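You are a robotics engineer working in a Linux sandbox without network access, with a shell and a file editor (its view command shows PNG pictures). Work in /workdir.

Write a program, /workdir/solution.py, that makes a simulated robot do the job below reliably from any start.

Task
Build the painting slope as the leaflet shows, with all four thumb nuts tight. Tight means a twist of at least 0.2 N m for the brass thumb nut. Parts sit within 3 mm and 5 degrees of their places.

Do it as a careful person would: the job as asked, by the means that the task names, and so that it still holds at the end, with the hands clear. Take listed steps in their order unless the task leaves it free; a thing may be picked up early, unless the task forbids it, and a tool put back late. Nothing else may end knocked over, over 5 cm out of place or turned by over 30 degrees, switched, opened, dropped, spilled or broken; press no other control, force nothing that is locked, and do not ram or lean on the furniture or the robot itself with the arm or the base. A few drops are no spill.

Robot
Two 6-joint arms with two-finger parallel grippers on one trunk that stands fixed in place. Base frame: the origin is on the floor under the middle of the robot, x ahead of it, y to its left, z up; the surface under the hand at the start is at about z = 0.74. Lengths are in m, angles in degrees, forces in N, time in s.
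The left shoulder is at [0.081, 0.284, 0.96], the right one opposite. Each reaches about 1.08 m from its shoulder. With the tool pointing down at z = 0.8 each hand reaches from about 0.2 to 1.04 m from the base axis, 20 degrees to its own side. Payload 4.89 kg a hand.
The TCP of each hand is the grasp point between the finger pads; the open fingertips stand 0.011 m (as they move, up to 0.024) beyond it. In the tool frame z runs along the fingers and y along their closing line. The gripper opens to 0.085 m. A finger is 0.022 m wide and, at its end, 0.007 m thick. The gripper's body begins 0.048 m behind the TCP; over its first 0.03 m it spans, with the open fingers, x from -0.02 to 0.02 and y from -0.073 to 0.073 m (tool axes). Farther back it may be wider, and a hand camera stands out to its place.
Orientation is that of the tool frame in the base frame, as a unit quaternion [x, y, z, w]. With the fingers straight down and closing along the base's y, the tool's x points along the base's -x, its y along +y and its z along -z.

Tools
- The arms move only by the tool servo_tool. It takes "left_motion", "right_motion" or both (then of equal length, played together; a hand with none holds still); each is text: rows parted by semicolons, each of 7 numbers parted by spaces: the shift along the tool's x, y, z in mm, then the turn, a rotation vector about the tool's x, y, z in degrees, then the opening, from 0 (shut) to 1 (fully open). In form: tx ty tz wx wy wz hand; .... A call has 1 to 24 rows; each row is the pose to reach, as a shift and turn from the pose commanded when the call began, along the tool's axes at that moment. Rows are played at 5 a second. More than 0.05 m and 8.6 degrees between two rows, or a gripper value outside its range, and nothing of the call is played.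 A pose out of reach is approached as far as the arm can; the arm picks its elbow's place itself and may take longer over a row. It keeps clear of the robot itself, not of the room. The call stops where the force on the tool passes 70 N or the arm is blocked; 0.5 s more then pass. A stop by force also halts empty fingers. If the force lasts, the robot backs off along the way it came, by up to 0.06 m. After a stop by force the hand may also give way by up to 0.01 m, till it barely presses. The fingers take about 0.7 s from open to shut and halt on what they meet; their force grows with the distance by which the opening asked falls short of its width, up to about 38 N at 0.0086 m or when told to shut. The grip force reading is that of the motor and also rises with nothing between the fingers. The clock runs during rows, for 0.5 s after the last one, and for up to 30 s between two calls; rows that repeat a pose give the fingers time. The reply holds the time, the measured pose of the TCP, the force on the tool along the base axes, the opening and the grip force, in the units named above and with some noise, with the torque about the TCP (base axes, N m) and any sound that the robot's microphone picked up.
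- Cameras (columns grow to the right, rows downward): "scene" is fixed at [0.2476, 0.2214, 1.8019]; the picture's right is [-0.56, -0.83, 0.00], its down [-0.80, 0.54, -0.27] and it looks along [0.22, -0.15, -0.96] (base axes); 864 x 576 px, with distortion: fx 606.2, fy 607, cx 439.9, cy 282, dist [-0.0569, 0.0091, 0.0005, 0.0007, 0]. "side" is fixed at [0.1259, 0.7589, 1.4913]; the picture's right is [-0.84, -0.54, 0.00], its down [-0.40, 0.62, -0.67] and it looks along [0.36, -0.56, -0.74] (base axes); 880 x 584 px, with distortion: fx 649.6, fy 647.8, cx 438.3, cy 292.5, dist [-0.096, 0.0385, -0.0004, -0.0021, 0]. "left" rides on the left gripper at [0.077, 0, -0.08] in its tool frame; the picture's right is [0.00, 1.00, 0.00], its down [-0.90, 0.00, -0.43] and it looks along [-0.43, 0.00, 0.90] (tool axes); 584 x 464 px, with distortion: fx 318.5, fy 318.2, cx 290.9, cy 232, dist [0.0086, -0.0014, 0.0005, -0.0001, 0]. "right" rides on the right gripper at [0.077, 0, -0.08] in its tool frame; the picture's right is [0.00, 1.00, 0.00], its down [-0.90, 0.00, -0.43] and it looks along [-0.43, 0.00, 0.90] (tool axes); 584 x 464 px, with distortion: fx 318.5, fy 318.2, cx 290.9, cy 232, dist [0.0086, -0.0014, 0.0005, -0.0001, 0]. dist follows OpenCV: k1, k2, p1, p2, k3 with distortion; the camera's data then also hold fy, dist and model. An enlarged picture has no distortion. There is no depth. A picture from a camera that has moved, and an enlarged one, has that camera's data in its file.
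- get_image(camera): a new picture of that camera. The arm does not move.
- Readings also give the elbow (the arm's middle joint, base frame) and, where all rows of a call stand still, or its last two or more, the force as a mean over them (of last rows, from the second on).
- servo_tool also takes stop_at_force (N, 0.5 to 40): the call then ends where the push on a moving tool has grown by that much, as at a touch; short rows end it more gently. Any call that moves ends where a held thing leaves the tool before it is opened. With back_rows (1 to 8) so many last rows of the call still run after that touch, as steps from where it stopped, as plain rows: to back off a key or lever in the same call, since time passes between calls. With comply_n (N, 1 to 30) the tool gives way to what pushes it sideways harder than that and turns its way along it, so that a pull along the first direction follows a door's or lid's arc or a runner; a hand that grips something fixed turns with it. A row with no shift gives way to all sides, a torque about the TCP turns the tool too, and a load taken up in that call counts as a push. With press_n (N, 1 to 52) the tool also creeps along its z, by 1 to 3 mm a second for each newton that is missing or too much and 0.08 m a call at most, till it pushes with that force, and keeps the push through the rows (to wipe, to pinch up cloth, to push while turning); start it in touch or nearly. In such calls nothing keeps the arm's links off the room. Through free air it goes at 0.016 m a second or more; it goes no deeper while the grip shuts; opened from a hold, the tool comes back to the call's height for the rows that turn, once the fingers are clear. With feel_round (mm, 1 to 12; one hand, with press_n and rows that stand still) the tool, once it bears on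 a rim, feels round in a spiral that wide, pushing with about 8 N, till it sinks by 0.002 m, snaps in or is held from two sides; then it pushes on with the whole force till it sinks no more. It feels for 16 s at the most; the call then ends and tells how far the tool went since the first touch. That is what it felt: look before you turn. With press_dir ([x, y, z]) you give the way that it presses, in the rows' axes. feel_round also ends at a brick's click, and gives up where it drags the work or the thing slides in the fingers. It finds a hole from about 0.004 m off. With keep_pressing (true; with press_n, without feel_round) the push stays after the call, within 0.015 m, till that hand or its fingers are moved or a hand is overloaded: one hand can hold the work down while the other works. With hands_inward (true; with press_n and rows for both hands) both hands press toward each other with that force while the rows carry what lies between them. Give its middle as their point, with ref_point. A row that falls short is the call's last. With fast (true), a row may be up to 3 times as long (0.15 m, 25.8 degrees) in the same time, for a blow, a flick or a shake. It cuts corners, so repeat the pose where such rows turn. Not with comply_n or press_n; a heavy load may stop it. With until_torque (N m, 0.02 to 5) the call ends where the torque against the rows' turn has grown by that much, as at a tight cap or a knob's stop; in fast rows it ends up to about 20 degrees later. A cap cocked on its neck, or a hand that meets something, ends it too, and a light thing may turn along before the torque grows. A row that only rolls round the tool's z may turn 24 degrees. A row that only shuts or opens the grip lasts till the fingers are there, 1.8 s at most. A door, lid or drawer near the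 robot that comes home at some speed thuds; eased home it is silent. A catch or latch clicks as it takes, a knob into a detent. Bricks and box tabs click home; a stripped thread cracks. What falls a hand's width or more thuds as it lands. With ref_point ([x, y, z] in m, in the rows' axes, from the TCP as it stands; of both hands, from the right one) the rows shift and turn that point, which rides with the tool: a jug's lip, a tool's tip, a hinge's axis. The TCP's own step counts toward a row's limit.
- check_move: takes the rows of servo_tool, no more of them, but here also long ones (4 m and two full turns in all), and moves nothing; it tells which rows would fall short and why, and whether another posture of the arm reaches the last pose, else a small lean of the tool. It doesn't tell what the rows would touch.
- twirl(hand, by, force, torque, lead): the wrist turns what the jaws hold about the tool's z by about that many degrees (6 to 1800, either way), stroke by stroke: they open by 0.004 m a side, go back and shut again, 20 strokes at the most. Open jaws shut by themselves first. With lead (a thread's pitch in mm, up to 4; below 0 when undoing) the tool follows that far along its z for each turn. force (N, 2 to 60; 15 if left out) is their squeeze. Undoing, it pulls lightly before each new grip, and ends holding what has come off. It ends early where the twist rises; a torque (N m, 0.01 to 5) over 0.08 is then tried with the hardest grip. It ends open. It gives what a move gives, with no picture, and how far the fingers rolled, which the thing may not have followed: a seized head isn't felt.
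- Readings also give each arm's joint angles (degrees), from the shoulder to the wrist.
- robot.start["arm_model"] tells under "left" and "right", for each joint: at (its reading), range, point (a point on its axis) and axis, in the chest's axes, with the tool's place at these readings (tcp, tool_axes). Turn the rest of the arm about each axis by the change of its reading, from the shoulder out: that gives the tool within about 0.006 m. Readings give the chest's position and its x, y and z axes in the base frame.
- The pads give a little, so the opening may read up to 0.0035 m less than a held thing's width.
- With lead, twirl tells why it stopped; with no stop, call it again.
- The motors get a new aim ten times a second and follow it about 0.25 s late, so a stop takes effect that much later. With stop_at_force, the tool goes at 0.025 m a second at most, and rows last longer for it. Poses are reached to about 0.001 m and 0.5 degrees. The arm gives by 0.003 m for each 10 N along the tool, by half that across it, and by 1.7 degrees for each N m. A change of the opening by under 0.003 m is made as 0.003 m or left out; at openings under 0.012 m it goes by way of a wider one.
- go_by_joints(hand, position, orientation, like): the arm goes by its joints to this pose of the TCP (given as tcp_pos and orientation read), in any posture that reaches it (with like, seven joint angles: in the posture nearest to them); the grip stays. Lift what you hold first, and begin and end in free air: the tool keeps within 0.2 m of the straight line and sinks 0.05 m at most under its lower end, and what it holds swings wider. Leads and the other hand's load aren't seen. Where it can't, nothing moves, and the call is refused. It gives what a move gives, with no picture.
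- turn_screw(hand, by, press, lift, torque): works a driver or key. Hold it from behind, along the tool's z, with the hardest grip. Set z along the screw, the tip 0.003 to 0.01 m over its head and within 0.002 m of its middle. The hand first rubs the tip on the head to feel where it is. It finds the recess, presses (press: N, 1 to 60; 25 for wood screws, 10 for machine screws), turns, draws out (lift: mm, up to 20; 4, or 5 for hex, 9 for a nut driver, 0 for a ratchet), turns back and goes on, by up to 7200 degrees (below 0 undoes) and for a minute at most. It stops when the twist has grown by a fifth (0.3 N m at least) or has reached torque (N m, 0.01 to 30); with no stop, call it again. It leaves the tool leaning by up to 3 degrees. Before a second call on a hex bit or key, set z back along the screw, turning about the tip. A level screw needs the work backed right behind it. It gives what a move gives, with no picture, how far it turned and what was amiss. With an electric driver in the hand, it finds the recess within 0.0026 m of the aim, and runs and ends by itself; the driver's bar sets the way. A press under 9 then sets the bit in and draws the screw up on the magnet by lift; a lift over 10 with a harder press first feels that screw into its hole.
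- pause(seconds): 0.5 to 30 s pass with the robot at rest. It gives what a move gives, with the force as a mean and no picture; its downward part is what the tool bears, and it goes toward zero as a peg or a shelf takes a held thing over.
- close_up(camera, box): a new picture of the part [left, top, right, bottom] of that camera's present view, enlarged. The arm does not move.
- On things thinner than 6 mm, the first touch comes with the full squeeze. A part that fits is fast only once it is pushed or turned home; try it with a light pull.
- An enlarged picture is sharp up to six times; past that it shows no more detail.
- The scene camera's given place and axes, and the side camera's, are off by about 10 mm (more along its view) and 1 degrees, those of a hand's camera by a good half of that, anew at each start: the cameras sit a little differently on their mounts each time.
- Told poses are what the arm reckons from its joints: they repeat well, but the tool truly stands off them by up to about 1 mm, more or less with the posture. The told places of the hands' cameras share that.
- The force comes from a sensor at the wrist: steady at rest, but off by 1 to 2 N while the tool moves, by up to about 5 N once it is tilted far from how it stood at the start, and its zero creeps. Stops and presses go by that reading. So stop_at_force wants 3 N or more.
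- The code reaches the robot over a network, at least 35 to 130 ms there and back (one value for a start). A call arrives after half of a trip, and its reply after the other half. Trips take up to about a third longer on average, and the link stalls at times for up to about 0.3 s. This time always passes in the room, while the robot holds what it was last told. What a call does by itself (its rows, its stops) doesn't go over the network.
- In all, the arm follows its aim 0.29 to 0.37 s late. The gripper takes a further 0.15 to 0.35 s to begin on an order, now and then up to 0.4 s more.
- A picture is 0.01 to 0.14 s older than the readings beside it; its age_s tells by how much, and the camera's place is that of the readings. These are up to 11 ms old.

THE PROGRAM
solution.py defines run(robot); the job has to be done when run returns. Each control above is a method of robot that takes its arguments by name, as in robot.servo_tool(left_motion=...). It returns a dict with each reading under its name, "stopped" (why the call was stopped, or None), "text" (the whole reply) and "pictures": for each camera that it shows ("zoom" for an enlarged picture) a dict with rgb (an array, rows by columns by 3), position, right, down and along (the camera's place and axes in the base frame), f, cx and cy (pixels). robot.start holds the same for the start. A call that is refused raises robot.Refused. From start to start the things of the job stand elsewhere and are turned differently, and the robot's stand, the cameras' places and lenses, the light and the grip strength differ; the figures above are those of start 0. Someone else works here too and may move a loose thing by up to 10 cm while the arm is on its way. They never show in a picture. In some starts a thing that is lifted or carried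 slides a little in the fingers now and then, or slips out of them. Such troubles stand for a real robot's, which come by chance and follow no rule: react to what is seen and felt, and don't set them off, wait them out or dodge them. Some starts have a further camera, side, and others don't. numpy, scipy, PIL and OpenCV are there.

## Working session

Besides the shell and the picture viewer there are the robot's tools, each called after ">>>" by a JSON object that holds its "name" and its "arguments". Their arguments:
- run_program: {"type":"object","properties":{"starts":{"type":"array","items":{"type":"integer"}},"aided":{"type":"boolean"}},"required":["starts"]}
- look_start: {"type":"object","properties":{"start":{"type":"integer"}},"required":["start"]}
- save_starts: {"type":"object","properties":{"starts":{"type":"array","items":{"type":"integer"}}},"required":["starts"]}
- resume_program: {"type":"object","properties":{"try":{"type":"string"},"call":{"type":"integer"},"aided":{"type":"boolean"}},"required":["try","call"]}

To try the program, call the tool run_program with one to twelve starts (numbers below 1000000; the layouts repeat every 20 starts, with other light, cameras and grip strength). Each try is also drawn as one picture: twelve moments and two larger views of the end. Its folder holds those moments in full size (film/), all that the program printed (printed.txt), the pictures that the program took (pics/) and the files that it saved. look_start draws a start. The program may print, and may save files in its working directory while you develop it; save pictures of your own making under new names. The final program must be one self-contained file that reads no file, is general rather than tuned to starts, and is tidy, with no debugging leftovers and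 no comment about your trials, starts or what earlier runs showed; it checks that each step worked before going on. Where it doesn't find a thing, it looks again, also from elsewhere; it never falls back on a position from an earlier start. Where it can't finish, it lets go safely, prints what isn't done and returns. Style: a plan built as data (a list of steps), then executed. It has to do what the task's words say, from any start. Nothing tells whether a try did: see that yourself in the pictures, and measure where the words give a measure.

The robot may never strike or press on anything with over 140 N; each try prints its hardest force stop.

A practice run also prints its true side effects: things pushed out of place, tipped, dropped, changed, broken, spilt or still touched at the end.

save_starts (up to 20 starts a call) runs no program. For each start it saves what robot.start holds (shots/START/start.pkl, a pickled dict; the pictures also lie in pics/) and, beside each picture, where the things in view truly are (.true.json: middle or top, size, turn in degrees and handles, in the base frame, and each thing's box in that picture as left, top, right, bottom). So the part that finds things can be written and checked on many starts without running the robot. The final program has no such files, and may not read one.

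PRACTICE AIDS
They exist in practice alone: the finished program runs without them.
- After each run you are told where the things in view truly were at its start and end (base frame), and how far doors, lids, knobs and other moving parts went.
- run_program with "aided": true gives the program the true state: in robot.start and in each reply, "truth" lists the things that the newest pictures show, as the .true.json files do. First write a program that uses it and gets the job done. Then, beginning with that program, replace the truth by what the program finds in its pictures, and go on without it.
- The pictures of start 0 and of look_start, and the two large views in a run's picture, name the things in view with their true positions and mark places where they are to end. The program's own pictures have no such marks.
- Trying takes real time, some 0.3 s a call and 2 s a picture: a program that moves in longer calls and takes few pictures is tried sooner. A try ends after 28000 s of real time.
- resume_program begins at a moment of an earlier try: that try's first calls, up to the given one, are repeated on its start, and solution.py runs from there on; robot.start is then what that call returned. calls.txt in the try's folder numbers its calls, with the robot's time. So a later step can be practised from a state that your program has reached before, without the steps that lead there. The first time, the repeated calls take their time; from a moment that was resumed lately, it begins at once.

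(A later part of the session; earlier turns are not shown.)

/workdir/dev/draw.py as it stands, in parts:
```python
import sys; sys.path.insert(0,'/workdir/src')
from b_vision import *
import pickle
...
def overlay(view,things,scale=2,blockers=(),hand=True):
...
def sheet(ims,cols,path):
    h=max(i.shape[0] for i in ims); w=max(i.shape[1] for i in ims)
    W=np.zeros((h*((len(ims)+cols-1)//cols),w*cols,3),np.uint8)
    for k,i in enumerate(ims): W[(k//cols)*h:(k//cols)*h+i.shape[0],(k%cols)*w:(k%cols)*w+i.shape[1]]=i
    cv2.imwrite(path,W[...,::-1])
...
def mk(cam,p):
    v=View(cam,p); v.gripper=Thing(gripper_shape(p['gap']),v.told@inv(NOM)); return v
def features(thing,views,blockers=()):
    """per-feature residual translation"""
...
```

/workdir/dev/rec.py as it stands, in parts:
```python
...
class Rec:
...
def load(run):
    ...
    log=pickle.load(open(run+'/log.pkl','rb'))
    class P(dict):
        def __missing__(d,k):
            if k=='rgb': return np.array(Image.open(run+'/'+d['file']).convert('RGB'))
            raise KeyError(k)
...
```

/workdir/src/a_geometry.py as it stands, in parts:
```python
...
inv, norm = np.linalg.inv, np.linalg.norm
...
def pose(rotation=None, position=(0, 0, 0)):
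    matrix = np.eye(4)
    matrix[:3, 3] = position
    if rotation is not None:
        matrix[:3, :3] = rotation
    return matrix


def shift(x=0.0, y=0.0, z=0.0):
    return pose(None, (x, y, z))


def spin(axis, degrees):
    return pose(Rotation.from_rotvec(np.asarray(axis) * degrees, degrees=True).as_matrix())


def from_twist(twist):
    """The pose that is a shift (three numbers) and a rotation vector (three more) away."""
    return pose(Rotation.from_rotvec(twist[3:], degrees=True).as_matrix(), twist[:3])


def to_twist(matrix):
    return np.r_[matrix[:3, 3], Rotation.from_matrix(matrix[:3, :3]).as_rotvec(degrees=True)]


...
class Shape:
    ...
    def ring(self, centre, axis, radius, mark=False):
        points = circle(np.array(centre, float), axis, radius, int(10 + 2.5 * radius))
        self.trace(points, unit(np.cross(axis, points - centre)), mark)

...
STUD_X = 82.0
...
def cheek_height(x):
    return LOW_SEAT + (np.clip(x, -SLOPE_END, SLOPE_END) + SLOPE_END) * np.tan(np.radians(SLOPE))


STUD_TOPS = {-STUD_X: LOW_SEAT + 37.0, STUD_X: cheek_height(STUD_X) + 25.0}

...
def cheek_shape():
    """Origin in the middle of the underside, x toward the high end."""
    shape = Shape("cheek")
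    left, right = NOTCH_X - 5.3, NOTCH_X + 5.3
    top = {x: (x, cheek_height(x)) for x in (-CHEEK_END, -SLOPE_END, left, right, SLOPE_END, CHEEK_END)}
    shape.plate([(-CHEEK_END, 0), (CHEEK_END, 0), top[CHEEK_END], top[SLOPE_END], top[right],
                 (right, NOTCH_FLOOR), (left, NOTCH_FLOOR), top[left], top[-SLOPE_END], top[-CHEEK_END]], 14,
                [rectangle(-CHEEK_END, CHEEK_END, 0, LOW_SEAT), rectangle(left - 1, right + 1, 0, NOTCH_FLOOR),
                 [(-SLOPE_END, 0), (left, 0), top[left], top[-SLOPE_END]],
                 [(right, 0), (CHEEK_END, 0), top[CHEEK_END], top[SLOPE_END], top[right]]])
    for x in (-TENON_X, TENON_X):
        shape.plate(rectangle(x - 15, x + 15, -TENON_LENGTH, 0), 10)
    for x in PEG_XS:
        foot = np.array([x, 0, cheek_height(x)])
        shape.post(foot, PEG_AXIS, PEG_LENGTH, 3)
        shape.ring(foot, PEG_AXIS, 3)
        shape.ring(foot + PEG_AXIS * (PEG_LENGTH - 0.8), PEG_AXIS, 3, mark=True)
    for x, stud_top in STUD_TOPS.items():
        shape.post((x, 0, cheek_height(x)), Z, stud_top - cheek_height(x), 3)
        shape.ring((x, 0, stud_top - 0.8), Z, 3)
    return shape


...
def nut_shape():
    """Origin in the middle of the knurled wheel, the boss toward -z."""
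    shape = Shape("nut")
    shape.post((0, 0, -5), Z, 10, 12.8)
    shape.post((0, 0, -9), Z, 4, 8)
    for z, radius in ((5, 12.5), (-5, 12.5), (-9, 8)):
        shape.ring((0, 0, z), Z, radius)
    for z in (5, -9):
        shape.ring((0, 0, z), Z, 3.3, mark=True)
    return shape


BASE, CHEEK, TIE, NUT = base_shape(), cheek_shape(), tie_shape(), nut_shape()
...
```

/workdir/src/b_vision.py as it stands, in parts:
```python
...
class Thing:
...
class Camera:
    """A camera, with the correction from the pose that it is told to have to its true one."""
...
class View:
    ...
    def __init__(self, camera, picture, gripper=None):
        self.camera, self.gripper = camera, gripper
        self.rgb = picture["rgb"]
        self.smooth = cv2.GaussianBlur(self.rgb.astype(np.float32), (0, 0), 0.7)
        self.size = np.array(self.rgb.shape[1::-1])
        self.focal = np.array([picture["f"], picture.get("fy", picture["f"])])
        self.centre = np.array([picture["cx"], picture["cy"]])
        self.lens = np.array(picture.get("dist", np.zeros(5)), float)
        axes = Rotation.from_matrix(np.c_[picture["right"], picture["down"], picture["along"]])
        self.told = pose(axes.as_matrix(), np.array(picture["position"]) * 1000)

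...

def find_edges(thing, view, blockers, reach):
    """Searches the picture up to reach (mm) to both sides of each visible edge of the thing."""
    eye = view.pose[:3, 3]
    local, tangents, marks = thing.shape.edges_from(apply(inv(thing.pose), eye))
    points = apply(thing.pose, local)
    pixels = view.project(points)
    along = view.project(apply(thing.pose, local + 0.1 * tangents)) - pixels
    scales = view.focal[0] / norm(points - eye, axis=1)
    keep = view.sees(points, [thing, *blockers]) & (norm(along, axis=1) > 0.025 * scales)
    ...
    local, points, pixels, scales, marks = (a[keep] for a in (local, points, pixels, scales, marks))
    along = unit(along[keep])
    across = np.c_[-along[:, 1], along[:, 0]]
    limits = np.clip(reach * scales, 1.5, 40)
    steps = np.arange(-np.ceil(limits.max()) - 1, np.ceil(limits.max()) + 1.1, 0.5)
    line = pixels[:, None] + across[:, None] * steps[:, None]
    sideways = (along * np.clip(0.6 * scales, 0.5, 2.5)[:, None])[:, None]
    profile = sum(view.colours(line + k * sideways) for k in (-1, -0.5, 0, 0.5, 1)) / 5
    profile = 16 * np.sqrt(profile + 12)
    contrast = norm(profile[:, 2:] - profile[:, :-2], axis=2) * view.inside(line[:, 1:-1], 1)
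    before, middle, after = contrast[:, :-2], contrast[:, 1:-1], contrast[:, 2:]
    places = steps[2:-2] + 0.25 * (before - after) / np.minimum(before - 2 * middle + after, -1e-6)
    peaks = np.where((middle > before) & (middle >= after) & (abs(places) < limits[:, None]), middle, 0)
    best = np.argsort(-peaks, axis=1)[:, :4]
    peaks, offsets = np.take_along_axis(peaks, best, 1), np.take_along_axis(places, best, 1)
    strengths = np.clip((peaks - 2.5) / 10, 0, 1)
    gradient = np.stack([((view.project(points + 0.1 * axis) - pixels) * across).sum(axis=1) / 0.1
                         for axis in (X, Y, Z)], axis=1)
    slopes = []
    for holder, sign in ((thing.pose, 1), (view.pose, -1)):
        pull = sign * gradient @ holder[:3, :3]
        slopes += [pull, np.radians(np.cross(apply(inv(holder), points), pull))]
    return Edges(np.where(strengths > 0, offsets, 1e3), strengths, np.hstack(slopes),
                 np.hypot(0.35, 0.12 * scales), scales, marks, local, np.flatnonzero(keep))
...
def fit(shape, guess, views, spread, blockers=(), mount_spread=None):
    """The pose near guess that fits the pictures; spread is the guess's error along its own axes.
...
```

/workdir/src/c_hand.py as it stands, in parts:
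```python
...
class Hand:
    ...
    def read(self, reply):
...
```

>>> {"name": "run_program", "arguments": {"starts": [0], "aided": true}}

```text
start 0: the program ran to its end; ended at 141 s after 122 calls; force stops 0; side effects: none; picture: runs/006_start0/film.png
truly, at the start (base frame, m): slope base middle [0.565, 0.105, 0.758], turned -90.0 degrees; sloping cheek middle [0.55, -0.07, 0.793], turned -90.0 degrees; sloping cheek middle [0.55, -0.125, 0.793], turned -90.0 degrees; notched tie bar middle [0.55, -0.175, 0.761], turned 0.0 degrees; beech slat middle [0.54, 0.268, 0.753], turned 0.0 degrees; beech slat middle [0.54, 0.317, 0.753], turned 0.0 degrees; beech slat middle [0.54, 0.366, 0.753], turned 0.0 degrees; beech slat middle [0.54, 0.415, 0.753], turned 0.0 degrees; beech slat middle [0.461, 0.486, 0.753], turned 171.0 degrees; thick ledge middle [0.415, 0.105, 0.761], turned -90.0 degrees; thin rail middle [0.322, 0.246, 0.751], turned -92.0 degrees; brass thumb nut middle [0.4, -0.23, 0.756], turned 90.0 degrees; brass thumb nut middle [0.348, -0.138, 0.756], turned -74.0 degrees; brass thumb nut middle [0.53, -0.23, 0.756], turned 90.0 degrees; brass thumb nut middle [0.661, -0.214, 0.756], turned -143.0 degrees; blue painting shirt middle [0.545, 0.65, 0.77], its own corners (two of the hem, then the upper outer ends) [[0.622, 0.629, 0.742], [0.556, 0.679, 0.744], [0.557, 0.736, 0.741], [0.6, 0.561, 0.741]], the middle of its top edge [0.446, 0.675, 0.749], 18% lying open
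truly, at the end (base frame, m): slope base middle [0.565, 0.105, 0.758], turned -90.0 degrees; sloping cheek middle [0.55, -0.07, 0.793], turned -90.0 degrees; sloping cheek middle [0.55, -0.125, 0.793], turned -90.0 degrees; notched tie bar middle [0.55, -0.175, 0.761], turned 0.0 degrees; beech slat middle [0.54, 0.268, 0.753], turned 0.0 degrees; beech slat middle [0.54, 0.317, 0.753], turned 0.0 degrees; beech slat middle [0.54, 0.366, 0.753], turned 0.0 degrees; beech slat middle [0.54, 0.415, 0.753], turned 0.0 degrees; beech slat middle [0.461, 0.486, 0.753], turned 171.0 degrees; thick ledge middle [0.415, 0.105, 0.761], turned -90.0 degrees; thin rail middle [0.322, 0.246, 0.751], turned -92.0 degrees; brass thumb nut middle [0.4, -0.23, 0.756], turned 90.0 degrees; brass thumb nut middle [0.348, -0.138, 0.756], turned -74.0 degrees; brass thumb nut middle [0.53, -0.23, 0.756], turned 90.0 degrees; brass thumb nut middle [0.661, -0.214, 0.756], turned -143.0 degrees; blue painting shirt middle [0.545, 0.65, 0.77], its own corners (two of the hem, then the upper outer ends) [[0.622, 0.629, 0.742], [0.556, 0.679, 0.744], [0.557, 0.736, 0.741], [0.6, 0.561, 0.741]], the middle of its top edge [0.446, 0.675, 0.749], 18% lying open
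0.1 [20.63 17.33  8.41 -0.   -4.37  6.17]
0.1 [20.66 17.29  8.41 -0.01 -4.37  6.07]
0.1 [20.69 17.25  8.41 -0.01 -4.37  5.97]
0.1 [20.91 17.48  8.42  0.   -4.37  6.39]
-0.2 [20.57 17.38  8.52 -0.02 -4.36  6.09]
-0.3 [20.48 17.49  8.62 -0.01 -4.36  6.39]
0.5 [20.6  17.31  8.61 -0.02 -4.37  6.39]
-0.5 [20.38 17.49  8.42  0.   -4.36  6.38]
1 [20.78 17.2   8.28 -0.02 -4.4   6.24]
-1 [20.35 17.36  8.31 -0.   -4.37  6.26]
0.3 [20.44 17.26  8.41 -0.01 -4.37  5.95]
0.3 [20.68 17.15  8.58 -0.01 -4.39  6.15]
```

```bash
cd /workdir && d=$(ls -d runs/* | tail -1); grep servo $d/calls.log | cut -c1-330 | awk 'length>128' | head; grep servo $d/calls.log | sed -n 1,26p | cut -c1-75; tail -1 $d/calls.log; ls $d/pics | tail -4
```

```text
17 19s(1.6) servo_tool ['right'] {} p[636.1, 110.8, 936.3] F[-0.9, -0.7, -1.3] T[0.14, -0.03, -0.09] g85.3 right hand out of reach, approached as far as the arm can: row 14 (row 14: joint 3 at its end (1 is at the shoulder); short by 0.011 m and 8.0 degrees)
1 2s(1.5) servo_tool ['left'] {} p[349.3, 749.7, 1050.3] F[-0.6, -0.1, 0.3]
2 3s(1.1) servo_tool ['right'] {} p[568.8, 105.4, 935.2] F[-0.9, -1.1, -0.7
4 5s(0.9) servo_tool ['right'] {} p[506.4, 215.2, 964.1] F[-0.4, 0.1, -0.6]
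6 6s(1.0) servo_tool ['right'] {} p[506.7, -4.8, 964.1] F[-0.4, -0.2, -0.1]
8 8s(1.4) servo_tool ['right'] {} p[566.2, 109.3, 934.9] F[-0.8, -0.7, -0.2
10 10s(0.9) servo_tool ['right'] {} p[548.9, 13.3, 930.0] F[0.0, 1.2, 0.0] 
12 13s(2.2) servo_tool ['right'] {} p[565.8, 100.9, 935.5] F[-0.2, 0.4, -0.
13 14s(1.0) servo_tool ['right'] {} p[565.7, 100.9, 935.3] F[-0.2, 0.3, -0.
15 16s(1.0) servo_tool ['right'] {} p[548.4, 197.1, 930.1] F[-0.5, -1.0, 0.
17 19s(1.6) servo_tool ['right'] {} p[636.1, 110.8, 936.3] F[-0.9, -0.7, -1
19 21s(1.2) servo_tool ['right'] {} p[448.4, 131.3, 922.1] F[0.4, 0.6, 0.8]
21 23s(1.2) servo_tool ['right'] {} p[555.0, -86.4, 898.3] F[-1.0, -0.1, -0
27 27s(1.5) servo_tool ['right'] {} p[519.7, -44.7, 893.9] F[-0.2, -0.3, 0.
33 32s(2.2) servo_tool ['right'] {} p[511.4, -119.8, 894.3] F[-0.5, 1.1, 0.
34 33s(0.9) servo_tool ['right'] {} p[511.4, -119.7, 894.2] F[-0.4, 1.1, 0.
40 37s(1.5) servo_tool ['right'] {} p[493.7, -79.8, 895.1] F[0.8, 0.5, 0.2]
46 41s(0.9) servo_tool ['right'] {} p[525.7, -213.9, 844.2] F[-1.1, -0.4, -
49 44s(1.7) servo_tool ['right'] {} p[480.5, -251.3, 836.7] F[-0.3, 1.6, -0
52 47s(1.4) servo_tool ['right'] {} p[457.6, -206.7, 838.5] F[0.4, 0.7, 0.9
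55 50s(1.1) servo_tool ['right'] {} p[436.6, 42.0, 852.0] F[-1.0, -0.4, -0.
58 52s(1.4) servo_tool ['right'] {} p[398.7, 37.2, 854.7] F[0.5, 0.3, 0.1] 
61 55s(1.3) servo_tool ['right'] {} p[359.5, 192.5, 829.3] F[-1.0, -1.2, -1
64 58s(1.3) servo_tool ['right'] {} p[320.5, 188.1, 832.2] F[0.3, 0.7, 0.0]
67 61s(2.0) servo_tool ['right'] {} p[529.6, 16.8, 941.5] F[-0.2, 0.5, -0.1
68 62s(0.7) servo_tool ['right'] {} p[529.5, 16.9, 941.5] F[-0.1, 0.7, -0.3
70 64s(0.9) servo_tool ['right'] {} p[529.5, 16.9, 941.5] F[-0.3, 0.5, 0.0]
122 113s(1.5) get_image [] {'camera': 'scene'} 
139_zoom.json
139_zoom.png
142_scene.json
142_scene.png
```

```bash
cd /workdir/dev && python3 - <<'EOF'
s=open('rec.py').read()
s=s.replace("    class P(dict):","    import glob,os\n    fs=sorted((f for f in glob.glob(run+'/pics/*.png') if not os.path.basename(f).startswith('000_')),key=lambda f:int(os.path.basename(f).split('_')[0]))\n    for q,f in zip(log,fs): q['file']='pics/'+os.path.basename(f)\n    class P(dict):")
open('rec.py','w').write(s)
EOF
cat > m5.py <<'EOF'
from draw import *
from rec import load
log=load('/workdir/runs/006_start0')
cams={'right':Camera('right'),'left':Camera('left')}
def V(pre): return [mk(cams[p['cam']],p) for p in log if p['name'].startswith(pre)]
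for h in 'rl':
    vs=V(h+'cal')
    f=fit(BASE,shift(565,105,767),vs,[2,2,1,.5,.5,1],mount_spread=[4,4,4,.5,.5,.5]); print(to_twist(f.pose),f.score,f.doubt,to_twist(vs[0].camera.mount))
    for v in vs:
        g=fit(BASE,f.pose,[v],[1,1,1,.5,.5,.5]); print('   ',to_twist(inv(f.pose)@g.pose))
    if h=='r': base=Thing(BASE,f.pose)
cv=V('cheek')
c1=Thing(CHEEK,shift(550,-70,760));c2=Thing(CHEEK,shift(550,-125,760))
for c,o in ((c1,c2),(c2,c1)):
    f=fit(CHEEK,c.pose,cv,[1,1,1,.5,.5,.5],[o,base]); c.pose=f.pose; print(to_twist(f.pose),f.score,f.marks,f.count)
ims=[]
for n,s,T in (('nut',NUT,shift(530,-230,758)),('ledge',LEDGE,shift(415,105,761)@spin(Z,90)),('rail',RAIL,shift(322,246,751)@spin(Z,-92)@spin(X,27)),('slat',SLAT,shift(540,317,753.5))):
    vs=V(n); f=fit(s,T,vs,[1,1,1,2,.5,.5]); print(n,to_twist(f.pose),f.score,f.marks,f.count); t=Thing(s,f.pose)
    features(t,vs); ims+=[overlay(vs[1],[t],1),overlay(vs[3],[t],1)]
sheet(ims,4,'/tmp/a.png')
EOF
python3 m5.py
```

```text
[565.24 105.7  766.43  -0.1   -0.14   0.14] 0.9221431561322729 [0.05 0.04 0.12 0.04 0.06 0.04] [-4.07  0.3  -2.21 -0.37 -0.3   0.75]
    [ 0.08 -0.06 -0.    0.09  0.06  0.01]
    [ 0.07  0.21 -0.12 -0.14  0.01  0.02]
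    [-0.3  -0.24 -0.5   0.29  0.04 -0.01]
    [0.17 0.11 0.03 0.   0.07 0.01]
    [-0.19 -0.1  -0.14 -0.01  0.02 -0.01]
    [-0.12 -0.03  0.28  0.03 -0.07 -0.03]
    [ 0.14  0.41  0.36  0.05 -0.01 -0.  ]
    [-0.17 -0.44 -0.35  0.09  0.06  0.02]
    [-0.25  0.42  0.74  0.12 -0.01  0.01]
[565.07 104.82 766.74  -0.05  -0.02   0.03] 0.9295315682281059 [0.05 0.04 0.11 0.04 0.05 0.04] [ 2.57 -4.91 13.55 -0.49 -0.02 -0.28]
    [0.02 0.03 0.24 0.   0.   0.  ]
    [ 0.13 -0.03  0.03 -0.04  0.02 -0.  ]
    [-0.56 -0.6   0.3   0.26  0.01  0.  ]
    [ 0.09  0.15  0.11 -0.04  0.12 -0.01]
    [-0.09  0.13 -0.23 -0.04  0.08  0.03]
    [-0.1   0.05 -0.27  0.03 -0.09 -0.  ]
    [ 0.12  0.12  0.12  0.03 -0.11  0.03]
    [-0.02 -0.24 -0.23  0.01  0.1   0.01]
    [-0.45 -0.14  0.39  0.07  0.01  0.04]
[550.36 -69.45 759.74  -0.19  -0.21   0.12] 0.7676254935138184 0.6735668789808917 3546
[ 550.53 -124.32  759.87   -0.16   -0.2     0.13] 0.7807270628967109 0.6988352745424293 3466
nut [ 530.24 -229.61  758.35   -1.07    0.4     0.  ] 0.7548209366391184 0.6785714285714286 363
('e', 0) ring [0. 0. 5.] 147 -0.27 -0.08  0.16 -0.30
('e', 1) ring [ 0.  0. -5.] 101 -0.15  0.03  0.07 -0.07
('e', 2) ring [-0.  0. -9.] 18     .     .     .     .
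('e', 3) ring [-0. -0.  5.] 56 -0.06 -0.11 -0.02 -0.59
('p', 0) ring [ 0.  0. -5.] 37 -0.03  0.04     .  0.11
ledge [415.14 105.54 760.68  -0.21   0.26  90.07] 0.9421841541755889 0.9351851851851852 467
('e', 2) line [  0. -12.  12.] 97     . -0.07     .     .
('e', 4) line [ -0.  12. -12.] 104     .  0.28     .     .
('e', 5) line [115.  12.   0.] 10     .     .     .     .
('e', 6) line [ 0. 12. 12.] 99     . -0.15     .     .
('e', 7) line [-115.   12.    0.] 14  0.26  0.09     .     .
('e', 11) line [-115.    0.   12.] 14  0.06     .     .     .
('e', 13) ring [-90.   0.  12.] 72 -0.12  0.21     .  0.01
('e', 15) ring [90.  0. 12.] 36     .  0.17     . -0.18
rail [321.65 247.08 749.77  20.06 -20.89 -89.97] 0.8115577889447236 0.8194444444444444 398
('e', 2) line [  0. -12.   6.] 85     . -0.36     .     .
('e', 4) line [-0. 12. -6.] 100     .  0.16     .     .
('e', 6) line [ 0. 12.  6.] 98     .     .     .     .
('e', 10) line [115.   0.   6.] 14  0.39     .     .     .
('e', 13) ring [-90.   0.   6.] 36     .     .     . -0.23
('e', 15) ring [90.  0.  6.] 36  0.18  0.57     . -0.15
slat [539.96 316.94 754.05  -0.4   -0.01  -0.03] 0.9577235772357724 0.9166666666666666 615
('e', 0) line [ -0.  -10.   -4.5] 50     .     .     .     .
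('e', 2) line [  0.  -10.    4.5] 135     . -0.10 -0.25     .
('e', 3) line [-115.  -10.   -0.] 12  0.06     .     .     .
('e', 4) line [-0.  10.  -4.5] 51     .     .     .     .
('e', 6) line [ 0.  10.   4.5] 138     .  0.05 -0.23     .
('e', 7) line [-115.   10.   -0.] 16  0.12     .     .     .
('e', 8) line [-115.     0.    -4.5] 23  0.15     .     .     .
('e', 10) line [115.    0.    4.5] 8     .     .     .     .
('e', 11) line [-115.     0.     4.5] 34  0.04     .     .     .
('e', 13) ring [-90.   -0.    4.5] 108 -0.06 -0.02 -0.10 -0.08
('e', 15) ring [90.  -0.   4.5] 33     .  0.08     . -0.25
```

View /tmp/a.png

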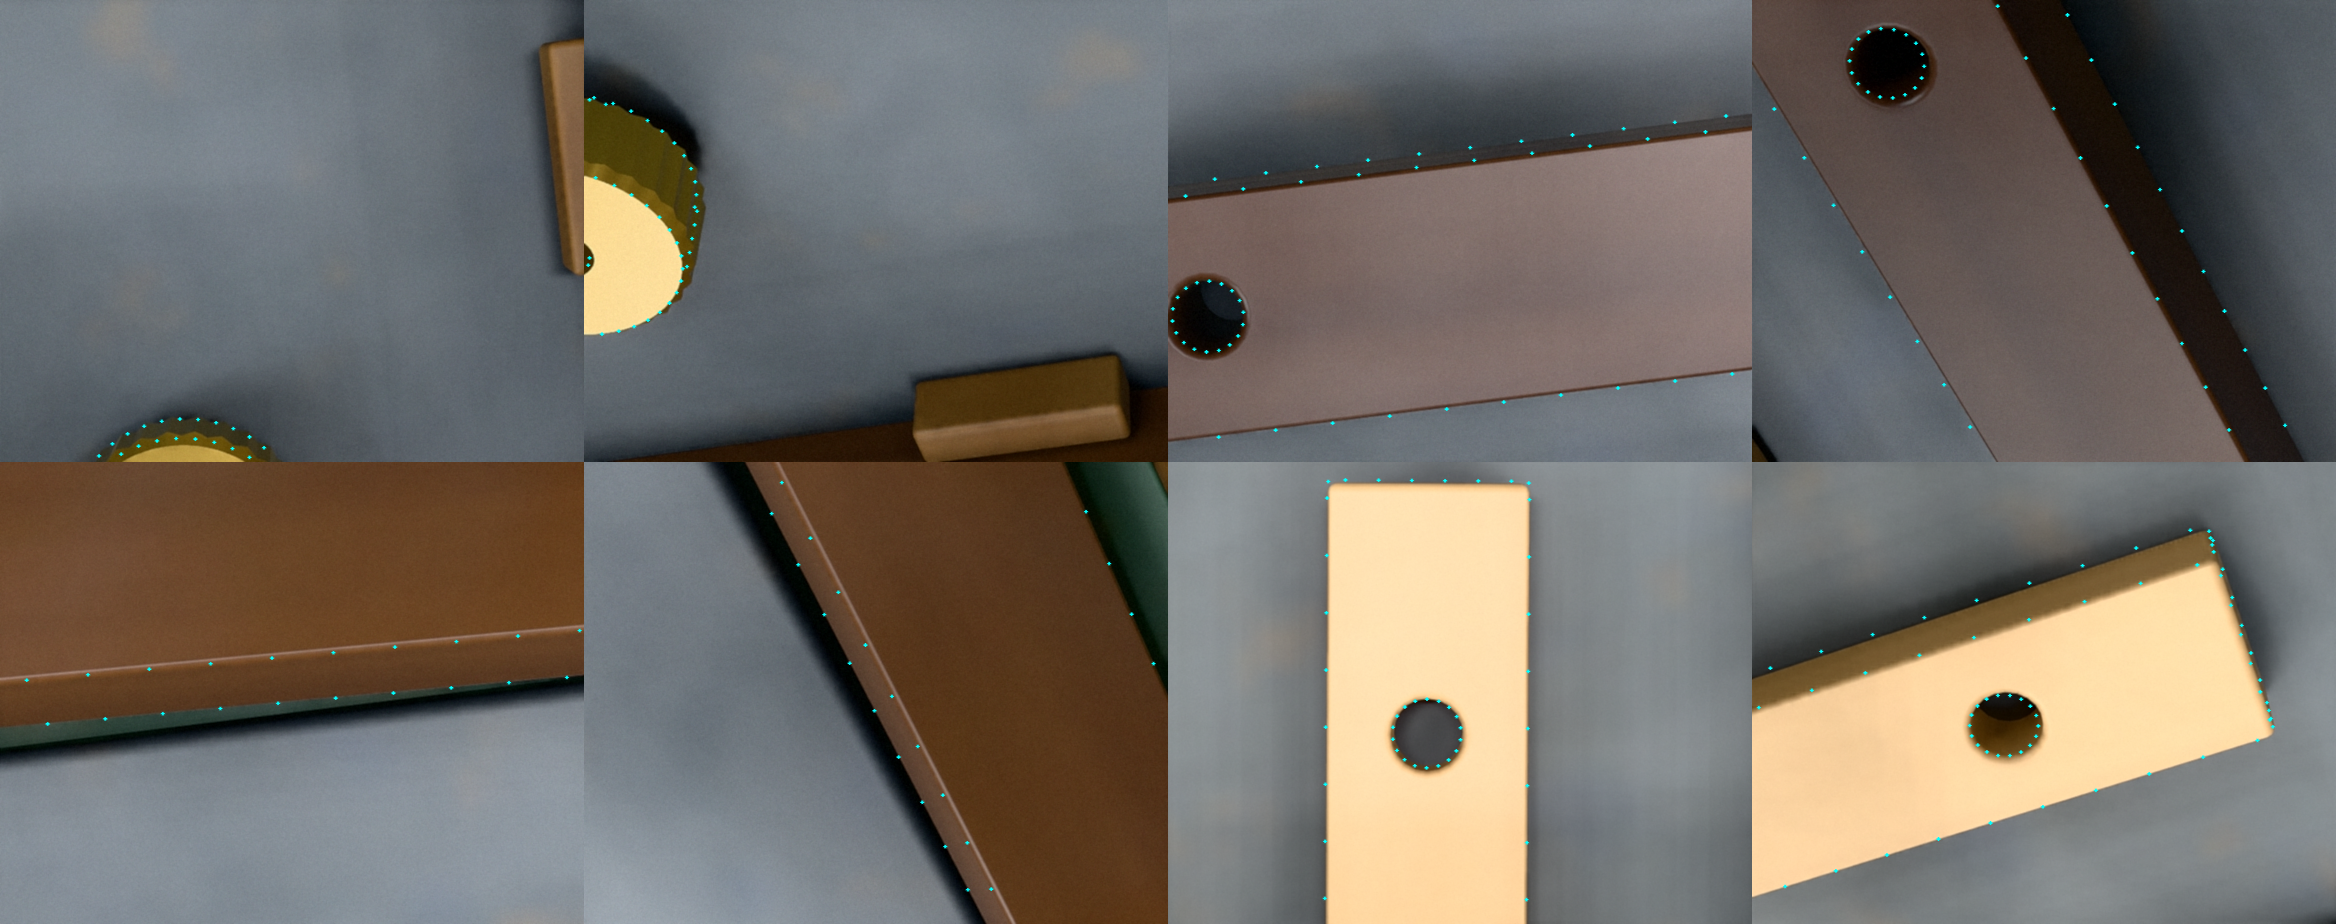

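```bash
cd /workdir/dev && sed -i 's/^PEG_XS, PEG_LENGTH = .*/PEG_XS, PEG_LENGTH = 26.27 * np.arange(-2, 3), 7.4/; s/^NOTCH_X, NOTCH_FLOOR = .*/NOTCH_X, NOTCH_FLOOR = 13.15, 21.8/' ../src/a_geometry.py && sed -i 's/profile = 16 \* np.sqrt(profile + 12)/profile = TONE(profile)/; s/^def find_edges/TONE = lambda p: 16 * np.sqrt(p + 12)\n\n\ndef find_edges/' ../src/b_vision.py && cat > m6.py <<'EOF'
from draw import *
import b_vision
from rec import load
log=load('/workdir/runs/006_start0')
cams={'right':Camera('right'),'left':Camera('left')}
def V(pre): return [mk(cams[p['cam']],p) for p in log if p['name'].startswith(pre)]
cal=V('rcal'); cv=V('cheek'); sv=V('slat'); lc=V('lcal')
for nm,T in (('sqrt',lambda p:16*np.sqrt(p+12)),('lin',lambda p:p),('1.5',lambda p:p**1.5/15),('sq',lambda p:p*p/220)):
    b_vision.TONE=T
    out=[nm]
    for vs in (cal,lc):
        vs[0].camera.mount=np.eye(4)
        f=fit(BASE,shift(565,105,767),vs,[2,2,1,.5,.5,1],mount_spread=[4,4,8,.5,.5,.5])
        out+=[to_twist(f.pose)[:3],round(f.score,2),to_twist(vs[0].camera.mount)[:3]]
    # zoom vs plain of the same pose
    d=[]
    c2=Thing(CHEEK,shift(550.5,-124.4,760))
    for k in range(0,len(cv),5):
        a=fit(CHEEK,shift(550.4,-69.4,760),cv[k:k+1],[1,1,1,.5,.5,.5],[c2]); b=fit(CHEEK,a.pose,cv[k+1:k+5],[1,1,1,.5,.5,.5],[c2])
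        d.append((inv(cv[k].pose)@a.pose-inv(cv[k].pose)@b.pose)[:3,3])
    print(*out,'plain-zoom',*d)
b_vision.TONE=lambda p:p
cal[0].camera.mount=np.eye(4); f=fit(BASE,shift(565,105,767),cal,[2,2,1,.5,.5,1],mount_spread=[4,4,8,.5,.5,.5])
# per-pose refit to take out arm error, then features
zs=[]
c1=Thing(CHEEK,fit(CHEEK,shift(550.4,-69.4,760),cv,[1,1,1,.5,.5,.5],[c2]).pose)
for k in range(0,len(cv),5):
    b=fit(CHEEK,c1.pose,cv[k+1:k+5],[.5,.5,.5,.05,.05,.05],[c2])
    for v in cv[k+1:k+5]: v.told=c1.pose@inv(b.pose)@v.told; zs.append(v)
import io,contextlib
s=io.StringIO()
with contextlib.redirect_stdout(s): features(c1,zs,[c2])
print('\n'.join(l for l in s.getvalue().split('\n') if l and int(l.split(']')[1].split()[0])>30))
EOF
python3 m6.py
```

```text
sqrt [565.24 105.69 766.44] 0.92 [-4.07  0.29 -2.22] [565.07 104.82 766.73] 0.93 [ 2.57 -4.92 13.56] plain-zoom [-0.02 -0.34 -0.17] [-0.12 -0.15 -0.18] [-0.19 -0.09 -0.2 ] [-0.21 -0.1  -0.23]
lin [565.28 105.73 766.28] 0.94 [-4.04  0.03 -2.26] [565.08 104.81 766.64] 0.94 [ 2.62 -5.16 13.52] plain-zoom [-0.06 -0.33 -0.18] [-0.16 -0.17 -0.25] [-0.2  -0.14 -0.2 ] [-0.23 -0.21  0.02]
1.5 [565.29 105.74 766.19] 0.93 [-4.04 -0.07 -2.33] [565.12 104.8  766.63] 0.92 [ 2.69 -5.26 13.38] plain-zoom [-0.13 -0.36 -0.16] [-0.19 -0.19 -0.25] [-0.2  -0.18 -0.18] [-0.19 -0.2   0.08]
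sq [565.31 105.75 766.15] 0.92 [-4.05 -0.09 -2.48] [565.16 104.79 766.61] 0.92 [ 2.72 -5.28 13.22] plain-zoom [-0.14 -0.39 -0.13] [-0.21 -0.21 -0.22] [-0.19 -0.24 -0.13] [-0.19 -0.23 -0.01]
('e', 0) line [-0. -7.  0.] 103     .  0.01  0.17     .
('e', 3) line [43.23 -7.   45.8 ] 45     .  0.02     .     .
('e', 7) line [-30.07  -7.    26.16] 95     . -0.05     .     .
('e', 8) line [-82.  -7.  16.] 38     .  0.01 -0.08     .
('e', 10) line [-0.  7.  0.] 35     .     .     .     .
('e', 13) line [43.23  7.   45.8 ] 52     . -0.06     .     .
('e', 17) line [-30.07   7.    26.16] 89     .  0.02     .     .
('e', 18) line [-82.   7.  16.] 33     .  0.00 -0.19     .
('e', 54) ring [-52.54   0.    20.14] 62 -0.10  0.03  0.08 -0.09
('e', 55) ring [-54.25   0.    26.52] 77 -0.12 -0.00  0.33 -0.05
('e', 56) ring [-26.27   0.    27.18] 68 -0.06  0.02  0.06 -0.08
('e', 57) ring [-27.98   0.    33.56] 91 -0.07  0.00  0.24 -0.06
('e', 58) ring [-0.    0.   34.22] 51 -0.02 -0.01 -0.04 -0.12
('e', 59) ring [-1.71  0.   40.6 ] 64 -0.04 -0.03  0.23 -0.06
('e', 60) ring [26.27  0.   41.26] 53  0.03 -0.02  0.01 -0.10
('e', 61) ring [24.56  0.   47.63] 63 -0.10 -0.05  0.31 -0.04
('e', 62) ring [52.54  0.   48.3 ] 50  0.05 -0.04 -0.04 -0.11
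('e', 63) ring [50.83  0.   54.67] 59 -0.05 -0.03  0.24 -0.06
('e', 64) ring [-82.    0.   52.2] 64  0.04 -0.06 -0.48 -0.10
('p', 0) ring [-52.54   0.    20.14] 40     .  0.04     . -0.10
('p', 1) ring [-26.27   0.    27.18] 38     .  0.03     . -0.11
('p', 2) ring [ 0.    0.   34.22] 32     .  0.02     . -0.11
('p', 3) ring [26.27  0.   41.26] 32     .  0.02     . -0.10
('p', 4) ring [52.54  0.   48.3 ] 31     .  0.01     . -0.11
('p', 5) ring [-82.   0.  16.] 117 -0.09  0.02     . -0.12
('p', 6) ring [82.    0.   52.44] 38  0.13 -0.04     . -0.13
```

```bash
cd /workdir/dev && python3 - <<'EOF'
import re
p='../src/b_vision.py'; s=open(p).read()
s=s.replace('self.centre = np.array([picture["cx"], picture["cy"]])','self.centre = np.array([picture["cx"], picture["cy"]]) - 0.5')
s=s.replace('TONE = lambda p: 16 * np.sqrt(p + 12)\n\n\n','').replace('    profile = TONE(profile)\n','')
s=s.replace('np.clip((peaks - 2.5) / 10, 0, 1)','np.clip((peaks - 2.5) / 9, 0, 1)')
open(p,'w').write(s)
p='../src/a_geometry.py'; s=open(p).read()
s=s.replace('np.arange(-2, 3), 7.4','np.arange(-2, 3), 7.7').replace('LOW_SEAT + 37.0','LOW_SEAT + 36.5').replace('cheek_height(STUD_X) + 25.0','cheek_height(STUD_X) + 24.5')
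s=s.replace('PEG_LENGTH, 3)','PEG_LENGTH, 2.92)').replace('PEG_AXIS, 3)','PEG_AXIS, 2.92)').replace('PEG_AXIS, 3, mark','PEG_AXIS, 2.92, mark').replace('cheek_height(x), 3)','cheek_height(x), 2.92)').replace('0.8), Z, 3)','0.8), Z, 2.92)')
s=s.replace('((5, 12.5), (-5, 12.5), (-9, 8))','((5, 12.2), (-4.6, 12.7), (-9, 8))').replace('''    for z in (5, -9):
        shape.ring((0, 0, z), Z, 3.3, mark=True)''','''    for z, radius in ((5, 2.75), (-9, 3.3)):
        shape.ring((0, 0, z), Z, radius, mark=True)''')
open(p,'w').write(s)
s=open('m6.py').read()
s=s.replace("for nm,T in (('sqrt',lambda p:16*np.sqrt(p+12)),('lin',lambda p:p),('1.5',lambda p:p**1.5/15),('sq',lambda p:p*p/220)):","for nm,T in (('lin',0),):").split('b_vision.TONE=lambda p:p')[0]
open('m6.py','w').write(s)
EOF
python3 m6.py; python3 - <<'EOF'
from draw import *
log={v['name']:v for v in pickle.load(open('/workdir/runs/004_start0/log.pkl','rb'))}
cam=Camera('right'); cam.mount=from_twist(np.array([-4.04,0.03,-2.26,-.45,-.2,.75]))
from rec import load
cal=[mk(cam,p) for p in load('/workdir/runs/006_start0') if p['name'].startswith('rcal')]
fit(BASE,shift(565,105,767),cal,[2,2,1,.5,.5,1],mount_spread=[4,4,8,.5,.5,.5]); print(to_twist(cam.mount))
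ims=[]
for n,s,T in (('cheek',CHEEK,shift(5,0,24.2+9)@DOWN),('tie',TIE,shift(0,0,24.5+8-12)@DOWN),('nut',NUT,shift(0,0,24+2-9)@DOWN)):
    vs=[mk(cam,log[n+k]) for k in ('_own','_ownz','_ownz2')]
    for w in (vs[:1],vs[1:]):
        f=fit(s,w[0].gripper.pose@T,w,[2,.5,2,.3,1.5,.5]); print(n,to_twist(inv(T)@inv(w[0].gripper.pose)@f.pose),f.score,f.count,f.doubt)
    ims+=[overlay(v,[Thing(s,f.pose)],1,hand=False) for v in vs]
sheet(ims,3,'/tmp/a.png')
EOF
```

```text
lin [565.28 105.73 766.28] 0.93 [-4.31 -0.08 -2.23] [565.09 104.81 766.63] 0.93 [ 2.33 -5.25 13.55] plain-zoom [ 0.12 -0.15 -0.36] [ 0.06  0.02 -0.13] [ 0.   0.1 -0.1] [ 0.01  0.19 -0.25]
[-4.33 -0.14 -2.23 -0.37 -0.33  0.81]Traceback (most recent call last):
  File "<stdin>", line 8, in <module>
NameError: name 'DOWN' is not defined
```

View /tmp/a.png

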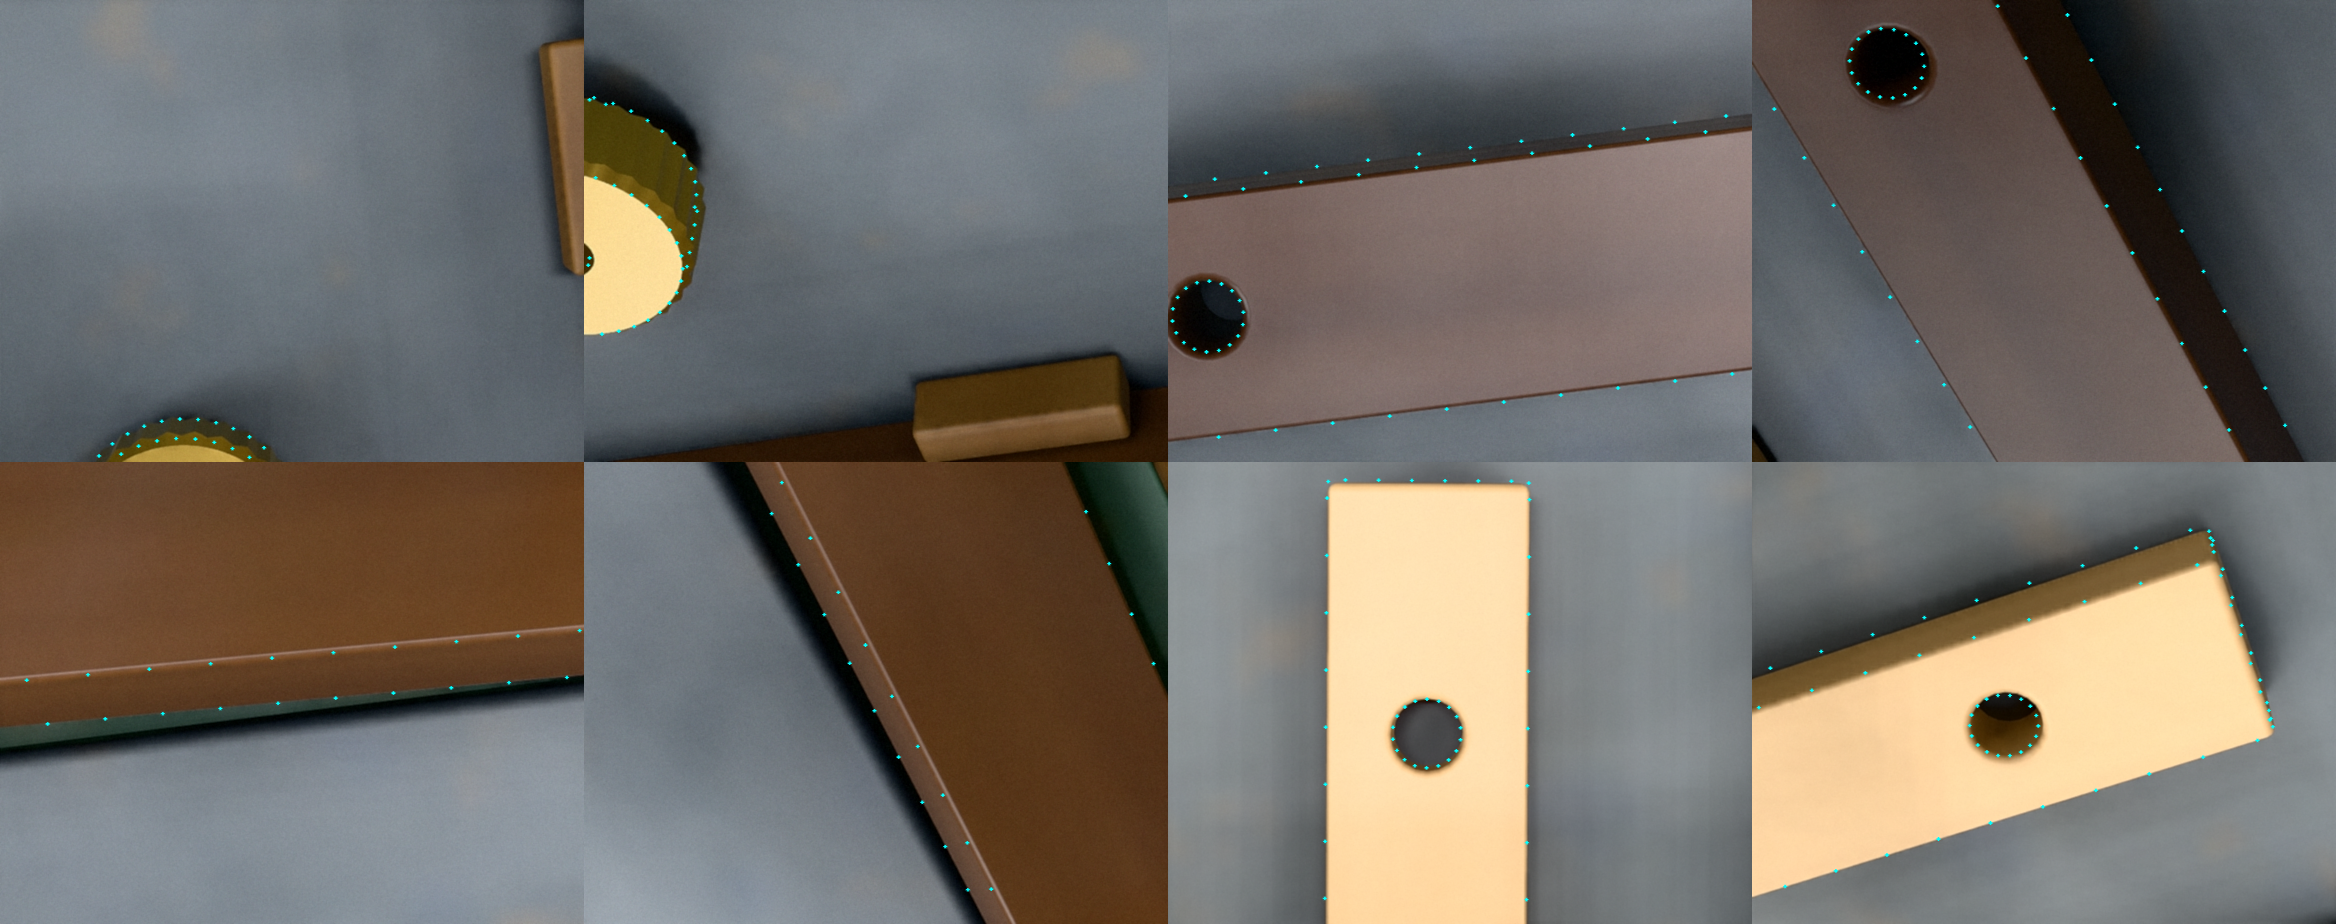

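```bash
cd /workdir/dev && sed -i 's/^from b_vision import \*/from c_hand import */' draw.py && python3 - <<'EOF'
from draw import *
log={v['name']:v for v in pickle.load(open('/workdir/runs/004_start0/log.pkl','rb'))}
cam=Camera('right')
from rec import load
cal=[mk(cam,p) for p in load('/workdir/runs/006_start0') if p['name'].startswith('rcal')]
fit(BASE,shift(565,105,767),cal,[2,2,1,.5,.5,1],mount_spread=[4,4,8,.5,.5,.5]); print(to_twist(cam.mount))
ims=[]
for n,s,T in (('cheek',CHEEK,shift(5,0,24.4+9)@DOWN),('tie',TIE,shift(0,0,24.5+8-12)@DOWN),('nut',NUT,shift(0,0,24+2-9)@DOWN)):
    vs=[mk(cam,log[n+k]) for k in ('_own','_ownz','_ownz2')]
    for w in (vs[:1],vs[1:]):
        f=fit(s,w[0].gripper.pose@T,w,[2,.5,2,.3,1.5,.5]); print(n,to_twist(inv(T)@inv(w[0].gripper.pose)@f.pose),f.score,f.count,f.doubt)
    ims+=[overlay(v,[Thing(s,f.pose)],1,hand=False) for v in vs]
sheet(ims,3,'/tmp/a.png')
EOF
```

```text
[-4.31 -0.08 -2.23 -0.36 -0.34  0.79]
cheek [-0.5  -0.36 -0.74  0.17  0.17  0.05] 0.7659574468085106 188 [0.29 0.13 0.25 0.19 0.33 0.07]
cheek [-0.54 -0.39 -0.79  0.13  0.23  0.03] 0.8412698412698413 189 [0.22 0.11 0.19 0.16 0.25 0.06]
tie [ 0.   -0.41 -0.34 -0.01  0.65  0.02] 0.9111111111111111 45 [2.   0.16 1.44 0.29 1.13 0.12]
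tie [-0.   -0.46 -0.32 -0.03  0.53  0.02] 1.0 44 [2.   0.14 1.27 0.29 1.02 0.1 ]
nut [ 0.49 -0.33 -0.29 -0.03  0.49 -0.  ] 0.8615384615384616 65 [0.56 0.14 0.7  0.29 0.89 0.5 ]
nut [ 0.35 -0.33 -0.17 -0.04  0.68 -0.  ] 0.7692307692307693 65 [0.48 0.12 0.58 0.29 0.75 0.5 ]
```

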